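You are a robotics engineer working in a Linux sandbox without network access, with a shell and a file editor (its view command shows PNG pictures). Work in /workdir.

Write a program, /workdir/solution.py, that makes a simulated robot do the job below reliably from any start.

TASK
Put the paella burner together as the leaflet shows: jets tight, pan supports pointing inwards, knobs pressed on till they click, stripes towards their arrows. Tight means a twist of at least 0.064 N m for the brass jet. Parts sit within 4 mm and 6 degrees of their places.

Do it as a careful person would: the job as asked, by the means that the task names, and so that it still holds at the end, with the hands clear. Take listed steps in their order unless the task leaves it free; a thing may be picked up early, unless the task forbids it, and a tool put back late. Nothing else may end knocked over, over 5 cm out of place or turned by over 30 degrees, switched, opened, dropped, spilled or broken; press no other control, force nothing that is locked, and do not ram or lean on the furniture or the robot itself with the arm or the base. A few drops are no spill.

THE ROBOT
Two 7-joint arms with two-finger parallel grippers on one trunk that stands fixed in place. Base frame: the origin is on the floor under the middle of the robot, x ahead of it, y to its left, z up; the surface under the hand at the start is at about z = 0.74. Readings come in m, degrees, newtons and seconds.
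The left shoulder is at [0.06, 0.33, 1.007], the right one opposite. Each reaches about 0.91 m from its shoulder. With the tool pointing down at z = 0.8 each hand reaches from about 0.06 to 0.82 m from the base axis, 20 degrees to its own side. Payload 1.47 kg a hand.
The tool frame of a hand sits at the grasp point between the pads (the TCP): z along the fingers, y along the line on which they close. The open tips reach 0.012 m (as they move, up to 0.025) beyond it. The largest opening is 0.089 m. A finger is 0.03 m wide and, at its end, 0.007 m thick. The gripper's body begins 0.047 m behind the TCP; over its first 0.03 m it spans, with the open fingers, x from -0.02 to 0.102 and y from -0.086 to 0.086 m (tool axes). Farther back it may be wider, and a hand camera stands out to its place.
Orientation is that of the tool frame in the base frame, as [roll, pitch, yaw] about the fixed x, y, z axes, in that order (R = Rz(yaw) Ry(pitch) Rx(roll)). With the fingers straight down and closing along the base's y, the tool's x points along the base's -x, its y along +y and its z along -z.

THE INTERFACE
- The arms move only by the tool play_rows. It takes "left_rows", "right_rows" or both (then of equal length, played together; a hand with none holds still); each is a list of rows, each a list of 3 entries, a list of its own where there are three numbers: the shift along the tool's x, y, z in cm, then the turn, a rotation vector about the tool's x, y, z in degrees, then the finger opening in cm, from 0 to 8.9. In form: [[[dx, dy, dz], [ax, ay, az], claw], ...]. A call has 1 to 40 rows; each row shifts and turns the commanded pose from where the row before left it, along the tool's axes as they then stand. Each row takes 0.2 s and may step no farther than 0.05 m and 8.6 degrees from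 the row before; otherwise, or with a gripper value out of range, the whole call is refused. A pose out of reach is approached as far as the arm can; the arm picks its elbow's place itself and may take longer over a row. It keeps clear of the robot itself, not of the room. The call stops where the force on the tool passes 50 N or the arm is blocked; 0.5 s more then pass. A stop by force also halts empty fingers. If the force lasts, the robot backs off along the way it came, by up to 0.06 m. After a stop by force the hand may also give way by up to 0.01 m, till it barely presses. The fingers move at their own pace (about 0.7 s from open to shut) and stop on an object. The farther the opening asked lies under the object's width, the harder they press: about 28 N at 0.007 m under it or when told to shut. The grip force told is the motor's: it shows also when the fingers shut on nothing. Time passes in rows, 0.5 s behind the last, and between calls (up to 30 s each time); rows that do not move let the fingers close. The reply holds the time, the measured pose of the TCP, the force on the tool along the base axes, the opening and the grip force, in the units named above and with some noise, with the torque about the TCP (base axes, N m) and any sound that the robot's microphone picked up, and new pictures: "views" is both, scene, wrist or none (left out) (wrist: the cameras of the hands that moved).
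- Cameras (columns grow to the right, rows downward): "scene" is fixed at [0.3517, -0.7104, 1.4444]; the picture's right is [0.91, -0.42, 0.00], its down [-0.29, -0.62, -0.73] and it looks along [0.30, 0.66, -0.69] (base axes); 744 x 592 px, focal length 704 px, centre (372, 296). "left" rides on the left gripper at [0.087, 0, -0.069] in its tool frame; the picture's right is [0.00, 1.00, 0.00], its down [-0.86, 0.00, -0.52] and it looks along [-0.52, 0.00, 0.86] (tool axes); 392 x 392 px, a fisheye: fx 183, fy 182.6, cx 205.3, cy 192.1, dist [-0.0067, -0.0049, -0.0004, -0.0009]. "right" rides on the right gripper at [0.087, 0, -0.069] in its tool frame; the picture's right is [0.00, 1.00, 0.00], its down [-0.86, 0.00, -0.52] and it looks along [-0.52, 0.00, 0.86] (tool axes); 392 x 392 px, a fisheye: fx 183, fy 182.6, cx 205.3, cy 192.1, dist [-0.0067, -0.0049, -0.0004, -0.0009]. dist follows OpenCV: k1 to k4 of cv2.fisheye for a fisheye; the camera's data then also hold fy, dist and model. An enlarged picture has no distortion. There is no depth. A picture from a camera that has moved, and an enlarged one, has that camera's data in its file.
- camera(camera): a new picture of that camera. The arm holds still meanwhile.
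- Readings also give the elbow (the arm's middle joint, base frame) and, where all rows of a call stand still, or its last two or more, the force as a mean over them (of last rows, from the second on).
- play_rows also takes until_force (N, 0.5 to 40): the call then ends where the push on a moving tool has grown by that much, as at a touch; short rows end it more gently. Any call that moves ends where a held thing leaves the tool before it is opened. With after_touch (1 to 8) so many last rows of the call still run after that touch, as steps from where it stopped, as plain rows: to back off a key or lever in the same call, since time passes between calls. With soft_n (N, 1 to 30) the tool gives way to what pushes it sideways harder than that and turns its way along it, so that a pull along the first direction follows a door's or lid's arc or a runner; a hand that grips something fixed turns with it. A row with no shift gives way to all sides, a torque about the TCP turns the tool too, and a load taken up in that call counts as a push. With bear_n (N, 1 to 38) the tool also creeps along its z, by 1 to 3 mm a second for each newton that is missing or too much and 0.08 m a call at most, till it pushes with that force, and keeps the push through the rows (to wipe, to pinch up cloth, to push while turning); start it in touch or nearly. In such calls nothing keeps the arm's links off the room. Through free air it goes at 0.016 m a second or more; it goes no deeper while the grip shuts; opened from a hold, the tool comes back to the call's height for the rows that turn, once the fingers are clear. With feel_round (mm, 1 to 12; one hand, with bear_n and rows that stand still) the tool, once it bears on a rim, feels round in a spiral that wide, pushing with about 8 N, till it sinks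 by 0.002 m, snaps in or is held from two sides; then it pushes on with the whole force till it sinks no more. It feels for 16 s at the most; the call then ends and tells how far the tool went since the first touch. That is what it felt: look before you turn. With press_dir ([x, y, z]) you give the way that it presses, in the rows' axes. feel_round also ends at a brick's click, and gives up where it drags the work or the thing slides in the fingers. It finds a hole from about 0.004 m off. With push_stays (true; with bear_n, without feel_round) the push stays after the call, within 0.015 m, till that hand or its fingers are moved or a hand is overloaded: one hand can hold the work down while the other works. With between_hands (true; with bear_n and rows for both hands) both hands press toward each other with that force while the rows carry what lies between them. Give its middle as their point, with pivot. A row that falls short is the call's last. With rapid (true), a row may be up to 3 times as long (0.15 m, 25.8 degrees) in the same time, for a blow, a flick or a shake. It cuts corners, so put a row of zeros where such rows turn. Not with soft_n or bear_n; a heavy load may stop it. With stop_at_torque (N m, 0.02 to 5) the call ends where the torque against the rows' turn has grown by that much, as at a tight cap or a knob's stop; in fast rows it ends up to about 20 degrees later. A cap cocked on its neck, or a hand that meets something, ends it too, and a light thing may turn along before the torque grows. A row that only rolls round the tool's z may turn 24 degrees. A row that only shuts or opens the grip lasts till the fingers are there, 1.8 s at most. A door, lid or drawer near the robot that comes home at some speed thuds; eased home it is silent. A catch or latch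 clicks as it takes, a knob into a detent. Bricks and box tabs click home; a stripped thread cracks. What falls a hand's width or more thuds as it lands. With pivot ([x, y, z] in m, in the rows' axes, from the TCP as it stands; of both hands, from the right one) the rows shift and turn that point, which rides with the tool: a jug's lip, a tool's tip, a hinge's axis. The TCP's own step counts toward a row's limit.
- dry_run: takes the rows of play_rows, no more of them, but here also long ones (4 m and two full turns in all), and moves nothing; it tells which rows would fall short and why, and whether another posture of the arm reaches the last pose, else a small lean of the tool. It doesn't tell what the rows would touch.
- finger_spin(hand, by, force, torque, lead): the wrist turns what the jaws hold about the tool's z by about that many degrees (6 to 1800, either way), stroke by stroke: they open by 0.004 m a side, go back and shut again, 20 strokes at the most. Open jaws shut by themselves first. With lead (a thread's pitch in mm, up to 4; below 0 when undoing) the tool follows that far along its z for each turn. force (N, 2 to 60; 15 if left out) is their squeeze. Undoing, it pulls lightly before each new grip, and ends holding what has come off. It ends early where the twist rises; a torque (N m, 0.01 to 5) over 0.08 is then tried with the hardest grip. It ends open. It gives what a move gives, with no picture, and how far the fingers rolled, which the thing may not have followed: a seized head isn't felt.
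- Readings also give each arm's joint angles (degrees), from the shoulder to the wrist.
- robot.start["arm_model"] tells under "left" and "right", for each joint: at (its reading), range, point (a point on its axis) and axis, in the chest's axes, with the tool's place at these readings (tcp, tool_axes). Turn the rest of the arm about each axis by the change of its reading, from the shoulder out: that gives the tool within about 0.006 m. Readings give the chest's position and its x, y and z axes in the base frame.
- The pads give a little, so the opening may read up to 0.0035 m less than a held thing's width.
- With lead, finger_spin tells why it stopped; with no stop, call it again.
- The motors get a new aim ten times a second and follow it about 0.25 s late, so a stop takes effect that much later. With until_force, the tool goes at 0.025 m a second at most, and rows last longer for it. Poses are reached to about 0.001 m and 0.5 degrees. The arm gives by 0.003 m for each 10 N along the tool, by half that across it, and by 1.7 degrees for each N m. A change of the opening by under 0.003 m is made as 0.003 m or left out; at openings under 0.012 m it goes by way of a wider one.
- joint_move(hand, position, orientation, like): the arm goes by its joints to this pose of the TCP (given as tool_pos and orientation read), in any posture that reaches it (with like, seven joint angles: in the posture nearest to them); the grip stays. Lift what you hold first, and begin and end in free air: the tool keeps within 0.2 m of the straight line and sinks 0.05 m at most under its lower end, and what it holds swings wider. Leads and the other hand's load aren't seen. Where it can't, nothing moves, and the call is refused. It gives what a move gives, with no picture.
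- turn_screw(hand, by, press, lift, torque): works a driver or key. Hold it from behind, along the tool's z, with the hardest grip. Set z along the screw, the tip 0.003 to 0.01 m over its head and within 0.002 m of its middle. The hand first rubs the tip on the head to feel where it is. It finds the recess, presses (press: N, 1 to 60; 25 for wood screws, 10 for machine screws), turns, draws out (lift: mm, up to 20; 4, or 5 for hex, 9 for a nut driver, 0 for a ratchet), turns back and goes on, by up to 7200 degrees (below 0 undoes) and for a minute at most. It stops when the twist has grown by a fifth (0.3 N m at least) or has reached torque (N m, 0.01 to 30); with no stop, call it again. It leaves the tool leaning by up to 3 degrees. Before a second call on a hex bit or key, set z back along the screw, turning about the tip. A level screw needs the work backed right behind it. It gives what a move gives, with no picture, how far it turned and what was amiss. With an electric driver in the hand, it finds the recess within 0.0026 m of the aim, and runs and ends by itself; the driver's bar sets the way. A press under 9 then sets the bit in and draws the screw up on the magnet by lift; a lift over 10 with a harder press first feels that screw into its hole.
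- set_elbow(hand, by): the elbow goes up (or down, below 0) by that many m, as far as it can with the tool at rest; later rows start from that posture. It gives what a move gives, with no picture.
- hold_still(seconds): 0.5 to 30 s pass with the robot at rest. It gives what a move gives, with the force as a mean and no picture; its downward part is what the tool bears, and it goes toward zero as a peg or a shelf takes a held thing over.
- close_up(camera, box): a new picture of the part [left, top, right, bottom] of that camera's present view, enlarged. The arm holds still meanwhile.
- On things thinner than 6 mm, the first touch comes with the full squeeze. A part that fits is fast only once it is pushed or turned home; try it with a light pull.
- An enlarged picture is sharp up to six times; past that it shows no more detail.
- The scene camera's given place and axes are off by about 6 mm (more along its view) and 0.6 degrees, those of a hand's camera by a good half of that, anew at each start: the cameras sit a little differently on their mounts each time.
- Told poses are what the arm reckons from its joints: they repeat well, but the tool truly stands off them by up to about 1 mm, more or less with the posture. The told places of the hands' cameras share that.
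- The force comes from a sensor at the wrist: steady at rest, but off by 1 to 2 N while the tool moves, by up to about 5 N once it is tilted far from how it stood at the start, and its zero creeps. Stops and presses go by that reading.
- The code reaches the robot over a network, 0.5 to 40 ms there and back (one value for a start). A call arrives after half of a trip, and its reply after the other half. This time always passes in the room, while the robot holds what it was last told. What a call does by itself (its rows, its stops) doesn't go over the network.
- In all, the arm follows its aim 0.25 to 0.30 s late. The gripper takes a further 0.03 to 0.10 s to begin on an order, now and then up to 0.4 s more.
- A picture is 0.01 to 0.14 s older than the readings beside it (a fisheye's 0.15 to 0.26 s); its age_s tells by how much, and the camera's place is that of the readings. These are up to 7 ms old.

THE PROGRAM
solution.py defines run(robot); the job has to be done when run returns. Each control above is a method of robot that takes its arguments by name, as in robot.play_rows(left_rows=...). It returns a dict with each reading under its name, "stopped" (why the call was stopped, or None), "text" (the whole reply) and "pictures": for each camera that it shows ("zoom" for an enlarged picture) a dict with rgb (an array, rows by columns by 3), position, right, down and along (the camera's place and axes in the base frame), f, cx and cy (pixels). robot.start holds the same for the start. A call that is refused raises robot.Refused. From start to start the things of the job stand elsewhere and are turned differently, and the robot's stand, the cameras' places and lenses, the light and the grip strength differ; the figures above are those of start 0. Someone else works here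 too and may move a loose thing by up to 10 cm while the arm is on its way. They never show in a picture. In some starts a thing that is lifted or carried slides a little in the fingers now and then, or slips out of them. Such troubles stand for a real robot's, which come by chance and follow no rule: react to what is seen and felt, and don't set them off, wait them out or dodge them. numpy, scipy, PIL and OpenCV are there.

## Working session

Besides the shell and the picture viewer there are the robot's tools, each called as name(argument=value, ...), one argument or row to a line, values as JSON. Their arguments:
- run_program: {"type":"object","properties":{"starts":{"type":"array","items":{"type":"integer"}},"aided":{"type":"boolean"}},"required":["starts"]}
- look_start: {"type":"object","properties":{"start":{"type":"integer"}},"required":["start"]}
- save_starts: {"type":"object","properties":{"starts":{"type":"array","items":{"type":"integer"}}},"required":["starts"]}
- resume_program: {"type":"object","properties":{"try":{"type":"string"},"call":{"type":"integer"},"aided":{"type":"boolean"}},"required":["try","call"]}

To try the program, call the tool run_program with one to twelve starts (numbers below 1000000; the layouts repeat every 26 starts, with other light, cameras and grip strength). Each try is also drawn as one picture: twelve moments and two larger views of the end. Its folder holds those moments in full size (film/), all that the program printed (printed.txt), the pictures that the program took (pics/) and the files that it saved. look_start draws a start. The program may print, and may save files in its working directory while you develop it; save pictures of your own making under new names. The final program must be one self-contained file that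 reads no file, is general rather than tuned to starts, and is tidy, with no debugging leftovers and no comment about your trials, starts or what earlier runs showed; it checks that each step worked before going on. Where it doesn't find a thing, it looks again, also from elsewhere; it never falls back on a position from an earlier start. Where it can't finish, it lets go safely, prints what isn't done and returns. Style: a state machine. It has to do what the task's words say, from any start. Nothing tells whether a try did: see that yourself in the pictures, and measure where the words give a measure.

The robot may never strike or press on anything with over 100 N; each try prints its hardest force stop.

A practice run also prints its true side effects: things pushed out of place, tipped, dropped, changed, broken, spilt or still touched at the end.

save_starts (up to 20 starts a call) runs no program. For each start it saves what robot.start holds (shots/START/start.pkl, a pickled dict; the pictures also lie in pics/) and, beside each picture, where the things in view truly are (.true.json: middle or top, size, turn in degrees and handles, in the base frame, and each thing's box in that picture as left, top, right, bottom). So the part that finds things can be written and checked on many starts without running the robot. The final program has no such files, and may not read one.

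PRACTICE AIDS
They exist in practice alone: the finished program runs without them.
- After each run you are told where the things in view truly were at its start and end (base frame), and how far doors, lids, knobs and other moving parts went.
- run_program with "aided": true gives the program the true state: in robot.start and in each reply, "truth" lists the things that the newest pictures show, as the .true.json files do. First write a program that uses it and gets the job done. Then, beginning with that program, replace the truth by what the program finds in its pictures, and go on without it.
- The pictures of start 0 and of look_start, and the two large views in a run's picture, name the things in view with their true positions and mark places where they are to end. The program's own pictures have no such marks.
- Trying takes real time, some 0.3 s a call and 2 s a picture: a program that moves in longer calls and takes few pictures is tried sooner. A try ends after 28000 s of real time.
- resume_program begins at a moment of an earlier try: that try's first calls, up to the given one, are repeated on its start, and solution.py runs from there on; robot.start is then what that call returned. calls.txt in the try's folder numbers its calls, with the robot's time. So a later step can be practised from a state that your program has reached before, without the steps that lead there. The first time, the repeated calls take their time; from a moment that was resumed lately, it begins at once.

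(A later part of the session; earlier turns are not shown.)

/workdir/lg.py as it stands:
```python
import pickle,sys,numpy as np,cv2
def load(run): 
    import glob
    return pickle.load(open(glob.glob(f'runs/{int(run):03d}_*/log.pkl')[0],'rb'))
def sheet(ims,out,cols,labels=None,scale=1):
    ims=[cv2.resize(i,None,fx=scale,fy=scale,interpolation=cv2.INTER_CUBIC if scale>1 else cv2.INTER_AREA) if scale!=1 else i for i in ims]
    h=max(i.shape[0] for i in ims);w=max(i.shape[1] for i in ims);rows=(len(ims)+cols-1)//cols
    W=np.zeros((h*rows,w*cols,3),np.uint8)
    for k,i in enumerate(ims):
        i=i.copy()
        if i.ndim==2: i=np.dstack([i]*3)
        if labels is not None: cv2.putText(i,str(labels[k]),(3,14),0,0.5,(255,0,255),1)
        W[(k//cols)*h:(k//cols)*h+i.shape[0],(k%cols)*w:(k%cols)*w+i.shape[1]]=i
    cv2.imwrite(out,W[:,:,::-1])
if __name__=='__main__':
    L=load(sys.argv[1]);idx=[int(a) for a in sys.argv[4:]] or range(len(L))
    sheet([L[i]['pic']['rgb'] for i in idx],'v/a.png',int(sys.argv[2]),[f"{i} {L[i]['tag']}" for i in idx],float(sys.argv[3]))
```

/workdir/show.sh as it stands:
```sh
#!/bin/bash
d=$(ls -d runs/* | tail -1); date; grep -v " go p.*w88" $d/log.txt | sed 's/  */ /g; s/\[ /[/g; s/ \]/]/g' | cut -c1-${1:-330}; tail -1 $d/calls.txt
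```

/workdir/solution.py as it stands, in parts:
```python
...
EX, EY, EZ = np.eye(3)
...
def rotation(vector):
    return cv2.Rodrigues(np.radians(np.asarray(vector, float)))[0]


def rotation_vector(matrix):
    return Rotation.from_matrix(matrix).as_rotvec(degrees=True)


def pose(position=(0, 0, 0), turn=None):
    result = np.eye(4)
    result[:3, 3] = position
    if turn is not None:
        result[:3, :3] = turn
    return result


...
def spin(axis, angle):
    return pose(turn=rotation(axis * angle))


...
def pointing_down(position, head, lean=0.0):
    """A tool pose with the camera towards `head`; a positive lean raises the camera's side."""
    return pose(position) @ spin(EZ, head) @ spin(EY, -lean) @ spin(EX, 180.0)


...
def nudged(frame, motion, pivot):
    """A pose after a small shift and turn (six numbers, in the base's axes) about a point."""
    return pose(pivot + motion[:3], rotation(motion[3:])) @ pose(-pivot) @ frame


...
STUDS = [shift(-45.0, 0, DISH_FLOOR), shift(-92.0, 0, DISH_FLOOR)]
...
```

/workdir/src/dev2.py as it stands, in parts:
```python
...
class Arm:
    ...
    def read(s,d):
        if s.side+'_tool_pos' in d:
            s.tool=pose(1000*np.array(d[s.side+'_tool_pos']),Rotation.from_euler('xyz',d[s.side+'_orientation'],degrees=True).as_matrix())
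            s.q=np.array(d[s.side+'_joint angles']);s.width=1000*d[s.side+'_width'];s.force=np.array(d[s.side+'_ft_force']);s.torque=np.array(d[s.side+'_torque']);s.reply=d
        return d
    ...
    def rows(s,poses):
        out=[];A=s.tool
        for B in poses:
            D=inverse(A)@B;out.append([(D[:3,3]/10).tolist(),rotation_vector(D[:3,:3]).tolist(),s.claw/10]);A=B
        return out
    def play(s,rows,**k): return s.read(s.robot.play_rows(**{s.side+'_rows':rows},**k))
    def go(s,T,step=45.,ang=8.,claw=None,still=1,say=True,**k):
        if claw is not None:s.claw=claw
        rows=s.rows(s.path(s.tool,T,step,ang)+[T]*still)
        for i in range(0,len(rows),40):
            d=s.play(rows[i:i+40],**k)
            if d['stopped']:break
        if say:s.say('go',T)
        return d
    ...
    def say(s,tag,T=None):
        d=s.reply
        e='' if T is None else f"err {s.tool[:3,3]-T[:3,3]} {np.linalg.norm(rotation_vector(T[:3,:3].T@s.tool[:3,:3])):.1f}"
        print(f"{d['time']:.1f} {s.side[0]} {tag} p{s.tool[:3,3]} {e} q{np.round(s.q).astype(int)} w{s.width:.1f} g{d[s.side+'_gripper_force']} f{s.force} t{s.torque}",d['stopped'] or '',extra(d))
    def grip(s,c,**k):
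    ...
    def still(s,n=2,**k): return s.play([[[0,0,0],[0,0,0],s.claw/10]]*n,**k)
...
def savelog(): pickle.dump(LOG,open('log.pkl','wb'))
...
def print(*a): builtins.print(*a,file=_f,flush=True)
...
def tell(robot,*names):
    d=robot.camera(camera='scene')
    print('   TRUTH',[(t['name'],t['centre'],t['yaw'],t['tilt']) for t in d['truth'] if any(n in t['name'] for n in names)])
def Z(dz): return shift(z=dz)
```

```bash
cd /workdir; ./show.sh;  python3 lg.py 9 5 0.8 $(seq 9 17)
```

```text
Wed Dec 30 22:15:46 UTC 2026
cal [592.07 -20.83 740.03] -2.7773637801154654 [-0.39 -1.02 5.4] [-0.23 0.02 -0.17] [(0.8015384615384615, 650), (0.8146611341632088, 723), (0.7980132450331126, 604), (0.7483974358974359, 624), (0.7612903225806451, 775)]
32.1 r go p[591.7 -20.3 793.2] err [-0.37 0.53 0.17] 0.1 q[38 40 -10 90 8 50 25] w0.0 g21.9 f[-0.2 0.2 -0.3] t[-0.04 -0.03 0.] 
35.7 r fine p[592.6 -21.2 793.] err [0.53 -0.37 -0.03] 0.4 q[38 40 -10 90 8 50 26] w0.0 g21.5 f[-0.1 -0.2 -0.3] t[0.02 -0.02 0.] 
37.6 r go p[591.9 -20.9 784.2] err [-0.17 -0.07 5.17] 0.1 q[38 41 -9 91 8 49 25] w0.0 g22.3 f[-0.2 -0.1 0.3] t[0.02 -0.05 0.01] stopped in row 7 (right hand): the force on the tool changed by as much as was asked; the commanded pose now lies on the row's line, as far along as the tool got stopped in row 7 (right hand): the force
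38.8 r after p[592. -20.8 784.3] q[38 41 -9 91 8 49 25] w0.0 g22.3 f[-0.3 -0.3 -0.3] t[0.04 -0.04 0.01] 
42.3 r fine p[592.3 -21.1 793.2] err [0.23 -0.27 0.17] 0.4 q[38 40 -10 90 8 51 26] w0.0 g22.3 f[-0.1 0.1 -0.1] t[-0.02 -0.01 0.] 
47.2 r go p[592.3 -20.5 784.1] err [0.23 0.33 5.07] 0.5 q[37 41 -9 90 8 50 25] w0.0 g21.6 f[-0.5 0. 0.4] t[-0.01 -0.03 0.] stopped in row 22 (right hand): the force on the tool changed by as much as was asked; the commanded pose now lies on the row's line, as far along as the tool got stopped in row 22 (right hand): the force on
48.4 r after p[592.5 -20.4 784.1] q[37 41 -9 90 8 50 25] w0.0 g21.6 f[-0.2 0. -0.1] t[-0.01 -0.02 0.] 
51.9 r fine p[592.1 -20.6 793.] err [0.03 0.23 -0.03] 0.2 q[38 40 -9 90 8 50 26] w0.0 g22.1 f[-0.3 0.2 -0.3] t[-0.03 -0.05 0.01] 
jet [571.61 -329.95 758.41] 152.2585921765826 (0.7605633802816901, 355)
jet [553.31 -275.74 758.63] -151.2368885563028 (0.5706666666666667, 375)
75.1 r go p[558.9 -272.1 807.3] err [-0.55 0.27 0.17] 0.3 q[16 20 -9 120 5 40 -25] w32.0 g0.0 f[0. 0. 0.] t[0. 0. 0.] 
78.7 r fine p[559.9 -271.6 787.6] err [0.45 0.77 0.47] 0.2 q[15 22 -9 121 5 38 -26] w32.0 g0.1 f[0. 0. -0.2] t[0. 0. 0.] 
80.6 r go p[559.1 -272.5 776.9] err [-0.35 -0.13 -0.23] 0.3 q[15 23 -8 121 6 36 -26] w32.0 g0.1 f[-0.2 0. 0.] t[-0.01 -0.04 0.01] 
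81.8 r grip0 p[559.1 -272.4 776.9] q[15 23 -8 121 6 36 -26] w16.0 g27.6 f[-0.2 0.4 0.2] t[-0.03 -0.04 0.01] 
82.8 r go p[558.9 -272.4 817.6] err [-0.55 -0.03 0.47] 0.4 q[16 18 -9 120 4 42 -25] w16.0 g27.6 f[-0.2 0.1 -0.7] t[-0.02 -0.04 0.01] 
87.8 r go p[523.4 -194.2 787.5] err [-0.1 -0.26 0.37] 0.3 q[21 19 -5 126 2 35 -46] w16.0 g27.7 f[-0.2 -0.2 -0.6] t[0.03 -0.03 0.] 
91.0 r go p[523.5 -194.1 777.] err [-0. -0.16 1.37] 0.4 q[21 20 -4 125 3 34 -46] w16.0 g28.1 f[0. -0.2 0.3] t[0.03 -0.02 0.] stopped in row 14 (right hand): the force on the tool changed by as much as was asked; the commanded pose now lies on the row's line, as far along as the tool got stopped in row 14 (right hand): the force 
92.0 r grip30 p[523.5 -194.1 777.] q[21 20 -4 125 3 34 -46] w30.0 g0.0 f[-0.2 0. 0.2] t[0. -0.03 0.] 
93.2 r go p[523.1 -194.3 826.7] err [-0.4 -0.2 -0.3] 0.0 q[21 14 -4 124 2 42 -45] w30.0 g0.1 f[0.1 0. -0.1] t[0. 0.01 0.] 
jet [527.16 -192.42 758.63] -120.01455444138706 (0.9137055837563451, 197)
97.8 r go p[521.4 -202.7 819.3] err [0.24 0.1 0.78] 0.4 q[2 14 -3 140 101 50 -150] w32.8 g0.0 f[-0.4 0.1 -0.2] t[0.01 -0.06 -0.06] 
101.3 r fine p[520.9 -202.7 787.6] err [-0.26 0.1 -0.92] 0.4 q[2 20 -3 139 104 51 -155] w32.8 g0.1 f[-0.3 -0.3 0.2] t[0. -0.02 -0.01] 
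103.3 r go p[521. -203.2 779.2] err [-0.16 -0.4 0.68] 0.6 q[2 21 -3 138 105 50 -156] w32.8 g0.0 f[-0.2 -0.3 -0.1] t[0.03 -0.03 0.01] 
104.3 r grip0 p[521. -203.2 779.2] q[2 21 -3 138 105 50 -156] w16.0 g27.6 f[-0.2 -0.3 0.] t[0.01 -0.02 0.] 
105.3 r go p[520.8 -202.7 819.] err [-0.36 0.1 0.48] 0.3 q[2 14 -3 140 101 50 -150] w16.0 g27.8 f[-0.3 -0.2 -0.5] t[0.02 -0.04 -0.03] 
 TRUTH [('brass jet', [0.527, -0.192, 0.798], -31.0, 90), ('brass jet', [0.579, -0.327, 0.758], -119.0, 90)]
reach 434.40893620587684
111.9 r go p[560.3 -66.1 798.4] err [0.04 -0.22 -0.62] 0.3 q[72 31 -42 126 -24 10 -107] w16.0 g28.3 f[-0.5 0.2 -0.9] t[-0.05 -0.11 -0.01] 
115.3 r go p[560.2 -65.5 789.2] err [-0.06 0.38 3.18] 0.4 q[72 33 -42 126 -24 8 -106] w16.0 g27.9 f[-0.6 -0.3 -0.1] t[0.02 -0.09 0.03] stopped in row 14 (right hand): the force on the tool changed by as much as was asked; the commanded pose now lies on the row's line, as far along as the tool got stopped in row 14 (right hand): 
116.2 r set p[560.2 -65.5 789.2] q[72 33 -42 126 -24 8 -106] w16.0 g28.3 f[-0.7 -0.3 -0.4] t[0.01 -0.09 0.02] 
117.2 r grip32 p[560.2 -65.5 789.2] q[72 33 -42 126 -24 8 -106] w31.6 g0.2 f[-0.5 -0.2 -0.3] t[0.01 -0.09 0.02] 
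118.4 r go p[560.2 -65.8 848.8] err [0. -0.3 -0.4] 0.0 q[74 23 -44 126 -27 17 -108] w31.6 g0.1 f[-0.3 -0.2 -0.4] t[0. -0.07 0.02] 
 TRUTH [('brass jet', [0.582, -0.07, 0.777], 142.0, 0), ('brass jet', [0.579, -0.327, 0.758], -119.0, 90)]
124.4 r go p[580.3 -70.4 841.1] err [0.64 -0.12 0.07] 0.4 q[66 40 -49 97 35 59 5] w39.8 g0.0 f[-0.4 0.1 -0.3] t[-0.01 -0.06 0.] 
jet [-9.88 -49.23 20.] (0.9126637554585153, 229)
128.0 r fine p[580.9 -69.1 821.4] err [1.09 0.42 0.37] 0.2 q[65 42 -48 98 36 57 4] w39.8 g0.1 f[0.1 -0.2 -0.2] t[0.02 0.01 0.] 
130.8 r go p[579.4 -69.9 790.7] err [-0.41 -0.38 -0.33] 0.3 q[64 44 -45 99 38 54 4] w39.8 g0.1 f[-0.3 0. -0.4] t[0. -0.04 0.] 
134.3 r fine p[579.7 -69.9 790.6] err [-0.11 -0.38 -0.43] 0.2 q[64 44 -45 99 38 54 3] w39.8 g0.1 f[0. -0.2 -0.4] t[0.02 0. 0.] 
135.5 r grip0 p[579.7 -69.8 790.6] q[64 44 -45 99 38 54 3] w16.0 g27.9 f[-0.1 -0.1 -0.4] t[0.03 -0.01 0.] 
136.5 r go p[579.9 -69.2 831.1] err [0.09 0.32 0.07] 0.2 q[66 41 -49 98 36 58 4] w16.0 g27.7 f[0. -0.1 -0.6] t[0.02 0. 0.] 
137.7 r go p[547.9 -18.4 830.6] err [0.78 0.25 -0.43] 0.5 q[72 40 -48 98 35 58 11] w16.0 g27.9 f[0.2 -0.3 -0.6] t[0.04 0.02 0.] 
141.3 r fine p[547.1 -17.7 804.6] err [-0.02 0.95 -0.43] 0.3 q[70 42 -46 99 36 54 10] w16.0 g28.0 f[-0.2 0. -0.6] t[0. -0.03 0.] 
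144.5 r go p[547.3 -17.6 800.7] err [0.18 1.05 9.67] 0.3 q[70 42 -45 99 37 54 10] w16.0 g27.3 f[0. -0.2 0.2] t[0.02 -0.03 0.] stopped in row 13 (right hand): the force on the tool changed by as much as was asked; the commanded pose now lies on the row's line, as far along as the tool got stopped in row 13 (right hand): the force
145.7 r on stud p[547.3 -17.6 800.7] q[70 42 -45 99 37 54 10] w16.0 g27.9 f[0. -0.3 -0.1] t[0.02 0. 0.] 
 TRUTH [('brass jet', [0.549, -0.018, 0.787], 142.0, 0), ('brass jet', [0.579, -0.327, 0.758], -119.0, 90)]
98 145.7 s close_up
```

```bash
cd /workdir; d=runs/009_start25; grep " go p.*w88" $d/log.txt | sed 's/  */ /g' | cut -c1-200 | tail -4; tail -5 $d/calls.txt
python3 - <<'EOF'
from lg import *
for i,e in enumerate(load(9)):
    print(i,e['tag'],[(t['centre']) for t in e['truth'] if t['name']=='support board'],end='; ')
EOF
sed -i "s/,d\['stopped'\] or '',extra(d))/,extra(d).replace('the commanded pose now lies on the row\\\\'s line, as far along as the tool got','').replace('the force on the tool changed by as much as was asked','TOUCH'))/" src/dev2.py
cat > /tmp/e.py <<'EOF'
def run(robot):
    R=Arm(robot,'right');R.claw=0
    S=pose([592.07,-20.83,740.03])@spin(EZ,-2.777);R.mount=pose([-0.39,-1.02,5.4],rotation([-0.23,0.02,-0.17]))
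    T=pointing_down((S@STUDS[0])[:3,3]+EZ*(25+6),0);U=Z(14)@T
    try:
        R.go(U,step=2)
        def err(): return np.r_[R.tool[:3,3]-U[:3,3],rotation_vector(R.tool[:3,:3]@U[:3,:3].T)]
        for i in range(3): R.still(3);print('still',err())
        def nud(d,n=2):
            e0=err();R.play([[(R.tool[:3,:3].T@np.array(d)/10).tolist(),[0,0,0],0]]+[[[0,0,0],[0,0,0],0]]*n);print('nudge',d,err()-e0,err())
        for d in ([.3,0,0],)*4+([-.3,0,0],)*6+([0,.3,0],)*4+([0,-.3,0],)*6+([0,0,2],[0,0,-2],[0,0,-2],[0,0,2]): nud(d)
        for i in range(5): nud(-err()[:3]*.6)
    finally: savelog()
EOF
cat src/[a-d]_*.py src/dev2.py /tmp/e.py > solution.py
```

```text
56.8 r go p[ 528.7 -330.9 848.3] err [-0.01 0.1 -0.08] 0.2 q[ 19 10 -19 126 5 44 -4] w88.9 g0.0 f[-0.2 0. 0. ] t[ 0. -0.04 0. ] 
60.8 r go p[ 584. -311.6 818.2] err [-0.14 0.11 -1.03] 0.3 q[ 12 22 -11 115 6 44 -62] w88.9 g0.0 f[-0.2 -0.4 -0.1] t[ 0.06 -0.03 0.01] 
66.0 r go p[ 511.2 -276.1 848.2] err [ 0.49 -0.1 -0.18] 0.2 q[ 20 7 -14 130 2 43 5] w88.9 g0.0 f[0. 0.4 0. ] t[-0.07 -0.01 0. ] 
70.0 r go p[ 564.8 -257.1 819.2] err [-1.34 -0.39 -0.03] 0.2 q[ 15 20 -7 118 4 43 -54] w88.9 g0.1 f[-4.2 -1.1 1.8] t[-0.04 -0.16 -0.14] 
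94 141.3 s close_up
95 144.5 s play_rows
96 145.7 s play_rows
97 145.7 s camera
98 145.7 s close_up
0 cal [[0.565, -0.331, 0.76]]; 1 cal [[0.565, -0.331, 0.76]]; 2 cal [[0.565, -0.331, 0.76]]; 3 cal [[0.565, -0.331, 0.76]]; 4 cal [[0.565, -0.331, 0.76]]; 5  [[0.565, -0.331, 0.76]]; 6  [[0.565, -0.331, 0.76]]; 7  [[0.565, -0.331, 0.76]]; 8  [[0.572, -0.327, 0.76]]; 9 held [[0.572, -0.327, 0.76]]; 10  [[0.572, -0.327, 0.76]]; 11 pre [[0.572, -0.327, 0.76]]; 12 held [[0.572, -0.327, 0.76]]; 13 held [[0.572, -0.327, 0.76]]; 14  [[0.572, -0.327, 0.76]]; 15 held [[0.572, -0.327, 0.76]]; 16 over [[0.572, -0.327, 0.76]]; 17 on [[0.572, -0.327, 0.76]]; 
```

resume_program(
  try="009_start25",
  call=96,
  aided=true,
)

```text
start 25: the program ran to its end; ended at 185 s after 33 calls; force stops 0; side effects: pb jet0 is still touched; picture: runs/010_start25/film.png
truly, at the start (base frame, m): burner stand middle [0.571, -0.02, 0.768], turned -93.0 degrees; air collar middle [0.424, 0.263, 0.762], turned -162.0 degrees; large burner ring middle [0.634, 0.32, 0.759], turned -39.0 degrees; air collar middle [0.446, 0.307, 0.762], turned -8.0 degrees; small burner ring middle [0.618, 0.305, 0.759], turned -92.0 degrees; pan support middle [0.683, -0.283, 0.788], turned -93.0 degrees; pan support middle [0.613, -0.279, 0.788], turned -93.0 degrees; pan support middle [0.676, -0.403, 0.788], turned -93.0 degrees; pan support middle [0.607, -0.399, 0.788], turned -93.0 degrees; brass jet middle [0.555, -0.276, 0.758], turned -150.0 degrees; gas knob middle [0.504, -0.26, 0.762], turned -66.0 degrees; brass jet middle [0.573, -0.331, 0.758], turned 151.0 degrees; gas knob middle [0.552, -0.387, 0.762], turned -56.0 degrees; ring board middle [0.575, 0.306, 0.745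], turned -92.0 degrees; support board middle [0.565, -0.331, 0.76], turned -93.0 degrees
truly, at the end (base frame, m): burner stand middle [0.571, -0.02, 0.768], turned -93.0 degrees; air collar middle [0.424, 0.263, 0.762], turned -162.0 degrees; large burner ring middle [0.634, 0.32, 0.759], turned -39.0 degrees; air collar middle [0.446, 0.307, 0.762], turned -8.0 degrees; small burner ring middle [0.618, 0.305, 0.759], turned -92.0 degrees; pan support middle [0.691, -0.281, 0.787], turned -94.0 degrees; pan support middle [0.621, -0.276, 0.788], turned -94.0 degrees; pan support middle [0.681, -0.401, 0.787], turned -94.0 degrees; pan support middle [0.612, -0.395, 0.787], turned -94.0 degrees; brass jet middle [0.549, -0.019, 0.791], turned 142.0 degrees; gas knob middle [0.512, -0.254, 0.762], turned -67.0 degrees; brass jet middle [0.579, -0.327, 0.758], turned -119.0 degrees; gas knob middle [0.557, -0.382, 0.762], turned -58.0 degrees; ring board middle [0.575, 0.306, 0.745], turned -92.0 degrees; support board middle [0.572, -0.327, 0.76], turned -94.0 degrees; burner leaflet middle [0.898, -0.006, 0.873], turned -89.0 degrees
```

```bash
cd /workdir; ./show.sh
```

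```text
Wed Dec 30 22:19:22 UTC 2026
147.4 r go p[546.9 -18.3 804.8] err [-0.22 0.35 -0.23] 0.5 q[71 42 -46 99 36 54 11] w16.0 g27.7 f[0. -0.1 -0.6] t[0.01 0. 0.] 
still [-0.22 0.35 -0.23 -0.3 -0.2 -0.3]
still [-0.22 0.25 -0.23 -0.3 -0.2 -0.3]
still [-0.22 0.35 -0.23 -0.3 -0.2 -0.3]
nudge [0.3, 0, 0] [0. 0. 0. 0. 0. 0.] [-0.22 0.35 -0.23 -0.3 -0.2 -0.3]
nudge [0.3, 0, 0] [0. -0.1 0. 0. 0. 0.] [-0.22 0.25 -0.23 -0.3 -0.2 -0.3]
nudge [0.3, 0, 0] [1. -0.2 -0.2 0. 0. 0.] [0.78 0.05 -0.43 -0.3 -0.2 -0.3]
nudge [0.3, 0, 0] [0. 0. 0. 0. 0. 0.] [0.78 0.05 -0.43 -0.3 -0.2 -0.3]
nudge [-0.3, 0, 0] [0. 0. 0. 0. 0. 0.] [0.78 0.05 -0.43 -0.3 -0.2 -0.3]
nudge [-0.3, 0, 0] [0. 0. 0. 0. 0. 0.] [0.78 0.05 -0.43 -0.3 -0.2 -0.3]
nudge [-0.3, 0, 0] [0. 0. 0. 0. 0. 0.] [0.78 0.05 -0.43 -0.3 -0.2 -0.3]
nudge [-0.3, 0, 0] [-0.9 0.2 0. 0. 0. 0.] [-0.12 0.25 -0.43 -0.3 -0.2 -0.3]
nudge [-0.3, 0, 0] [0. -0.1 0. 0. 0. 0.] [-0.12 0.15 -0.43 -0.3 -0.2 -0.3]
nudge [-0.3, 0, 0] [0. 0. 0. 0. 0. 0.] [-0.12 0.15 -0.43 -0.3 -0.2 -0.3]
nudge [0, 0.3, 0] [0. 0. 0. 0. 0. 0.] [-0.12 0.15 -0.43 -0.3 -0.2 -0.3]
nudge [0, 0.3, 0] [-0.8 0.5 -0.3 0. 0. 0.] [-0.92 0.65 -0.73 -0.3 -0.2 -0.3]
nudge [0, 0.3, 0] [0.1 0.1 0.1 0. 0. 0.] [-0.82 0.75 -0.63 -0.3 -0.2 -0.3]
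nudge [0, 0.3, 0] [0. 1. 1. 0. 0. 0.] [-0.82 1.75 0.37 -0.3 -0.2 -0.3]
nudge [0, -0.3, 0] [-0.3 -1.3 -0.3 0. 0. 0.] [-1.12 0.45 0.07 -0.3 -0.2 -0.3]
nudge [0, -0.3, 0] [0.1 0. 0. 0. 0. 0.] [-1.02 0.45 0.07 -0.3 -0.2 -0.3]
nudge [0, -0.3, 0] [0. 0. 0. 0. 0. 0.] [-1.02 0.45 0.07 -0.3 -0.2 -0.3]
nudge [0, -0.3, 0] [-0.1 0. 0. 0. 0. 0.] [-1.12 0.45 0.07 -0.3 -0.2 -0.3]
nudge [0, -0.3, 0] [0.7 -1.2 0.2 0. 0. 0.] [-0.42 -0.75 0.27 -0.3 -0.2 -0.3]
nudge [0, -0.3, 0] [0. 0. 0. 0. 0. 0.] [-0.42 -0.75 0.27 -0.3 -0.2 -0.3]
nudge [0, 0, 2] [0. 0.2 1.9 0. 0. 0.] [-0.42 -0.55 2.17 -0.3 -0.2 -0.3]
nudge [0, 0, -2] [0. -0.2 -2.2 0. 0. 0.] [-0.42 -0.75 -0.03 -0.3 -0.2 -0.3]
nudge [0, 0, -2] [-0.1 -0.1 -2.4 0. 0. 0.] [-0.52 -0.85 -2.43 -0.3 -0.2 -0.3]
nudge [0, 0, 2] [-0.1 0.2 2.1 0. 0. 0.] [-0.62 -0.65 -0.33 -0.3 -0.2 -0.3]
nudge [0.37 0.39 0.2] [0. -0.1 -0.1 0. 0. 0.] [-0.62 -0.75 -0.43 -0.3 -0.2 -0.3]
nudge [0.37 0.45 0.26] [0.7 1. 1.1 0. 0. 0.] [0.08 0.25 0.67 -0.3 -0.2 -0.3]
nudge [-0.05 -0.15 -0.4] [0. 0. 0. 0. 0. 0.] [0.08 0.25 0.67 -0.3 -0.2 -0.3]
nudge [-0.05 -0.15 -0.4] [-0.2 0. -1.2 0. 0. 0.] [-0.12 0.25 -0.53 -0.3 -0.2 -0.3]
nudge [0.07 -0.15 0.32] [0. 0. 0. 0. 0. 0.] [-0.12 0.25 -0.53 -0.3 -0.2 -0.3]
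129 185.2 s play_rows
```

```bash
cd /workdir
cat > /tmp/e.py <<'EOF'
def run(robot):
    R=Arm(robot,'right');R.claw=0
    S=pose([592.07,-20.83,740.03])@spin(EZ,-2.777);R.mount=pose([-0.39,-1.02,5.4],rotation([-0.23,0.02,-0.17]))
    T=pointing_down((S@STUDS[0])[:3,3]+EZ*(25+6),0);U=Z(20)@T
    try:
        R.go(U,step=2)
        def err(): return np.r_[R.tool[:3,3]-U[:3,3],rotation_vector(R.tool[:3,:3]@U[:3,:3].T)]
        rng=np.random.default_rng(0)
        def hop(m,corr=np.zeros(6),hold=1):
            A=R.tool;B=nudged(A,np.array(m,float),A[:3,3]);C=nudged(A,corr,A[:3,3])
            R.play(R.rows([B]*(1+hold)+[C,C,C]));print('hop',m,corr,'->',err())
        for m in ([6,6,6,0,0,1],[-6,6,6,0,0,-1],[6,-6,6,1,1,1],[-6,-6,6,1,-1,2],[0,0,10,0,0,0],[0,8,10,0,0,0],[0,-8,10,0,0,0],[10,10,10,2,2,2],[-10,-10,10,-2,-2,-2],[10,10,10,2,2,2]): hop(m)
        for i in range(4): hop([10,10,10,2,2,2],-err())
        R.go(Z(12)@T,step=2,still=2)
        R.play([[[0,0,0],[0,0,0],0]]*5,bear_n=6,feel_round=4);R.say('feel');tell(robot,'jet')
        R.play([[[0,0,0],[0,0,24],0]]*4,bear_n=6);R.say('turn');tell(robot,'jet')
        R.play([[[0,0,0],[0,0,-24],0]]*1,bear_n=6);R.say('turn');tell(robot,'jet')
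        for i in range(2):
            R.read(robot.finger_spin(hand='right',by=1800,lead=1.0,torque=0.1));R.say('spin');tell(robot,'jet')
    finally: savelog()
EOF
cat src/[a-d]_*.py src/dev2.py /tmp/e.py > solution.py
```

```text
(no output)
```

resume_program(
  try="009_start25",
  call=96,
  aided=true,
)

```text
start 25: the program ran to its end; ended at 263 s after 26 calls; force stops 0; side effects: none; picture: runs/011_start25/film.png
truly, at the start (base frame, m): burner stand middle [0.571, -0.02, 0.768], turned -93.0 degrees; air collar middle [0.424, 0.263, 0.762], turned -162.0 degrees; large burner ring middle [0.634, 0.32, 0.759], turned -39.0 degrees; air collar middle [0.446, 0.307, 0.762], turned -8.0 degrees; small burner ring middle [0.618, 0.305, 0.759], turned -92.0 degrees; pan support middle [0.683, -0.283, 0.788], turned -93.0 degrees; pan support middle [0.613, -0.279, 0.788], turned -93.0 degrees; pan support middle [0.676, -0.403, 0.788], turned -93.0 degrees; pan support middle [0.607, -0.399, 0.788], turned -93.0 degrees; brass jet middle [0.555, -0.276, 0.758], turned -150.0 degrees; gas knob middle [0.504, -0.26, 0.762], turned -66.0 degrees; brass jet middle [0.573, -0.331, 0.758], turned 151.0 degrees; gas knob middle [0.552, -0.387, 0.762], turned -56.0 degrees; ring board middle [0.575, 0.306, 0.745], turned -92.0 degrees; support board middle [0.565, -0.331, 0.76], turned -93.0 degrees
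truly, at the end (base frame, m): burner stand middle [0.571, -0.02, 0.768], turned -93.0 degrees; air collar middle [0.424, 0.263, 0.762], turned -162.0 degrees; large burner ring middle [0.634, 0.32, 0.759], turned -39.0 degrees; air collar middle [0.446, 0.307, 0.762], turned -8.0 degrees; small burner ring middle [0.618, 0.305, 0.759], turned -92.0 degrees; pan support middle [0.691, -0.281, 0.787], turned -94.0 degrees; pan support middle [0.621, -0.276, 0.788], turned -94.0 degrees; pan support middle [0.681, -0.401, 0.787], turned -94.0 degrees; pan support middle [0.612, -0.395, 0.787], turned -94.0 degrees; brass jet middle [0.549, -0.019, 0.777], turned 149.0 degrees; gas knob middle [0.512, -0.254, 0.762], turned -67.0 degrees; brass jet middle [0.579, -0.327, 0.758], turned -119.0 degrees; gas knob middle [0.557, -0.382, 0.762], turned -58.0 degrees; ring board middle [0.575, 0.306, 0.745], turned -92.0 degrees; support board middle [0.572, -0.327, 0.76], turned -94.0 degrees; burner leaflet middle [0.898, -0.006, 0.873], turned -89.0 degrees
```

```bash
cd /workdir; ./show.sh 600
```

```text
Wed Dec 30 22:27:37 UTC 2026
148.0 r go p[547.1 -18.6 811.] err [-0.02 0.05 -0.03] 0.5 q[71 42 -46 99 35 55 11] w16.0 g27.7 f[-0.3 0. -0.7] t[0. -0.05 0.] 
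hop [6, 6, 6, 0, 0, 1] [0. 0. 0. 0. 0. 0.] -> [0.28 -0.05 -0.33 -0.4 -0.2 -0.]
hop [-6, 6, 6, 0, 0, -1] [0. 0. 0. 0. 0. 0.] -> [-0.42 0.25 -0.03 -0.4 -0.3 -0.2]
hop [6, -6, 6, 1, 1, 1] [0. 0. 0. 0. 0. 0.] -> [-0.52 -0.25 0.27 -0.2 -0.1 -0.]
hop [-6, -6, 6, 1, -1, 2] [0. 0. 0. 0. 0. 0.] -> [-0.22 0.25 -0.43 -0.2 -0.2 -0.3]
hop [0, 0, 10, 0, 0, 0] [0. 0. 0. 0. 0. 0.] -> [-0.52 0.15 -0.53 -0.2 -0.2 -0.3]
hop [0, 8, 10, 0, 0, 0] [0. 0. 0. 0. 0. 0.] -> [-0.02 -0.25 -0.53 -0.2 -0.2 -0.3]
hop [0, -8, 10, 0, 0, 0] [0. 0. 0. 0. 0. 0.] -> [-0.02 0.05 -0.33 -0.2 -0.2 -0.3]
hop [10, 10, 10, 2, 2, 2] [0. 0. 0. 0. 0. 0.] -> [-0.32 -0.65 0.27 -0.2 0. -0.2]
hop [-10, -10, 10, -2, -2, -2] [0. 0. 0. 0. 0. 0.] -> [-0.02 0.05 -0.03 -0.2 -0.1 -0.3]
hop [10, 10, 10, 2, 2, 2] [0. 0. 0. 0. 0. 0.] -> [-0.22 -0.25 0.07 -0.1 0. -0.2]
hop [10, 10, 10, 2, 2, 2] [0.22 0.25 -0.07 0.1 -0. 0.2] -> [0.08 -0.25 -0.23 -0.1 -0.2 0.2]
hop [10, 10, 10, 2, 2, 2] [-0.08 0.25 0.23 0.1 0.2 -0.2] -> [0.38 0.35 0.47 -0.2 -0.1 -0.]
hop [10, 10, 10, 2, 2, 2] [-0.38 -0.35 -0.47 0.2 0.1 0.] -> [-0.32 -0.05 -0.23 0.3 0.2 -0.2]
hop [10, 10, 10, 2, 2, 2] [0.32 0.05 0.23 -0.3 -0.2 0.2] -> [0.18 -0.05 -0.13 -0.2 -0.1 -0.]
172.3 r go p[546.8 -18.5 802.9] err [-0.32 0.15 -0.13] 0.2 q[70 42 -44 100 35 54 11] w16.0 g28.2 f[-0.2 0.1 -0.4] t[-0.02 -0.03 0.] 
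180.0 r feel p[546.7 -19. 793.8] q[69 42 -43 101 35 51 11] w16.0 g28.1 f[0.3 0.1 0.2] t[0. -0.05 0.] the right tool went since the first touch: [-0.0002, -0.0002, -0.0001] | stopped in row 5 (right hand): it sank and bears again, or is held from two sides; the commanded pose is now the measured one
 TRUTH [('brass jet', [0.549, -0.019, 0.78], 143.0, 0), ('brass jet', [0.579, -0.327, 0.758], -119.0, 90)]
181.6 r turn p[548.5 -17.8 793.6] q[77 49 -55 99 48 57 100] w16.0 g27.5 f[2.4 2. 2.5] t[0. 0.06 0.02] 
 TRUTH [('brass jet', [0.549, -0.019, 0.78], 47.0, 0), ('brass jet', [0.579, -0.327, 0.758], -119.0, 90)]
182.4 r turn p[547.7 -17.8 793.5] q[74 46 -51 100 44 55 78] w16.0 g27.5 f[-0.1 1.4 5.3] t[-0.03 0. -0.01] 
 TRUTH [('brass jet', [0.549, -0.019, 0.78], 71.0, 0), ('brass jet', [0.579, -0.327, 0.758], -119.0, 90)]
243.1 r spin p[547.8 -19. 791.1] q[67 41 -40 101 32 50 175] w25.0 g0.1 f[-0.4 0. -0.5] t[-0.01 -0.07 0.] fingers rolled: 990.0 | strokes: 7
 TRUTH [('brass jet', [0.549, -0.019, 0.777], 170.0, 0), ('brass jet', [0.579, -0.327, 0.758], -119.0, 90)]
262.7 r spin p[547.9 -18.8 791.1] q[40 33 -8 102 6 44 36] w24.6 g0.1 f[-0.2 -0.1 -0.4] t[0.02 -0.04 0.] fingers rolled: 10.0 | strokes: 2 | stopped: the twist at the wrist rose to the torque asked for
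 TRUTH [('brass jet', [0.549, -0.019, 0.777], 149.0, 0), ('brass jet', [0.579, -0.327, 0.758], -119.0, 90)]
122 262.7 s camera
```

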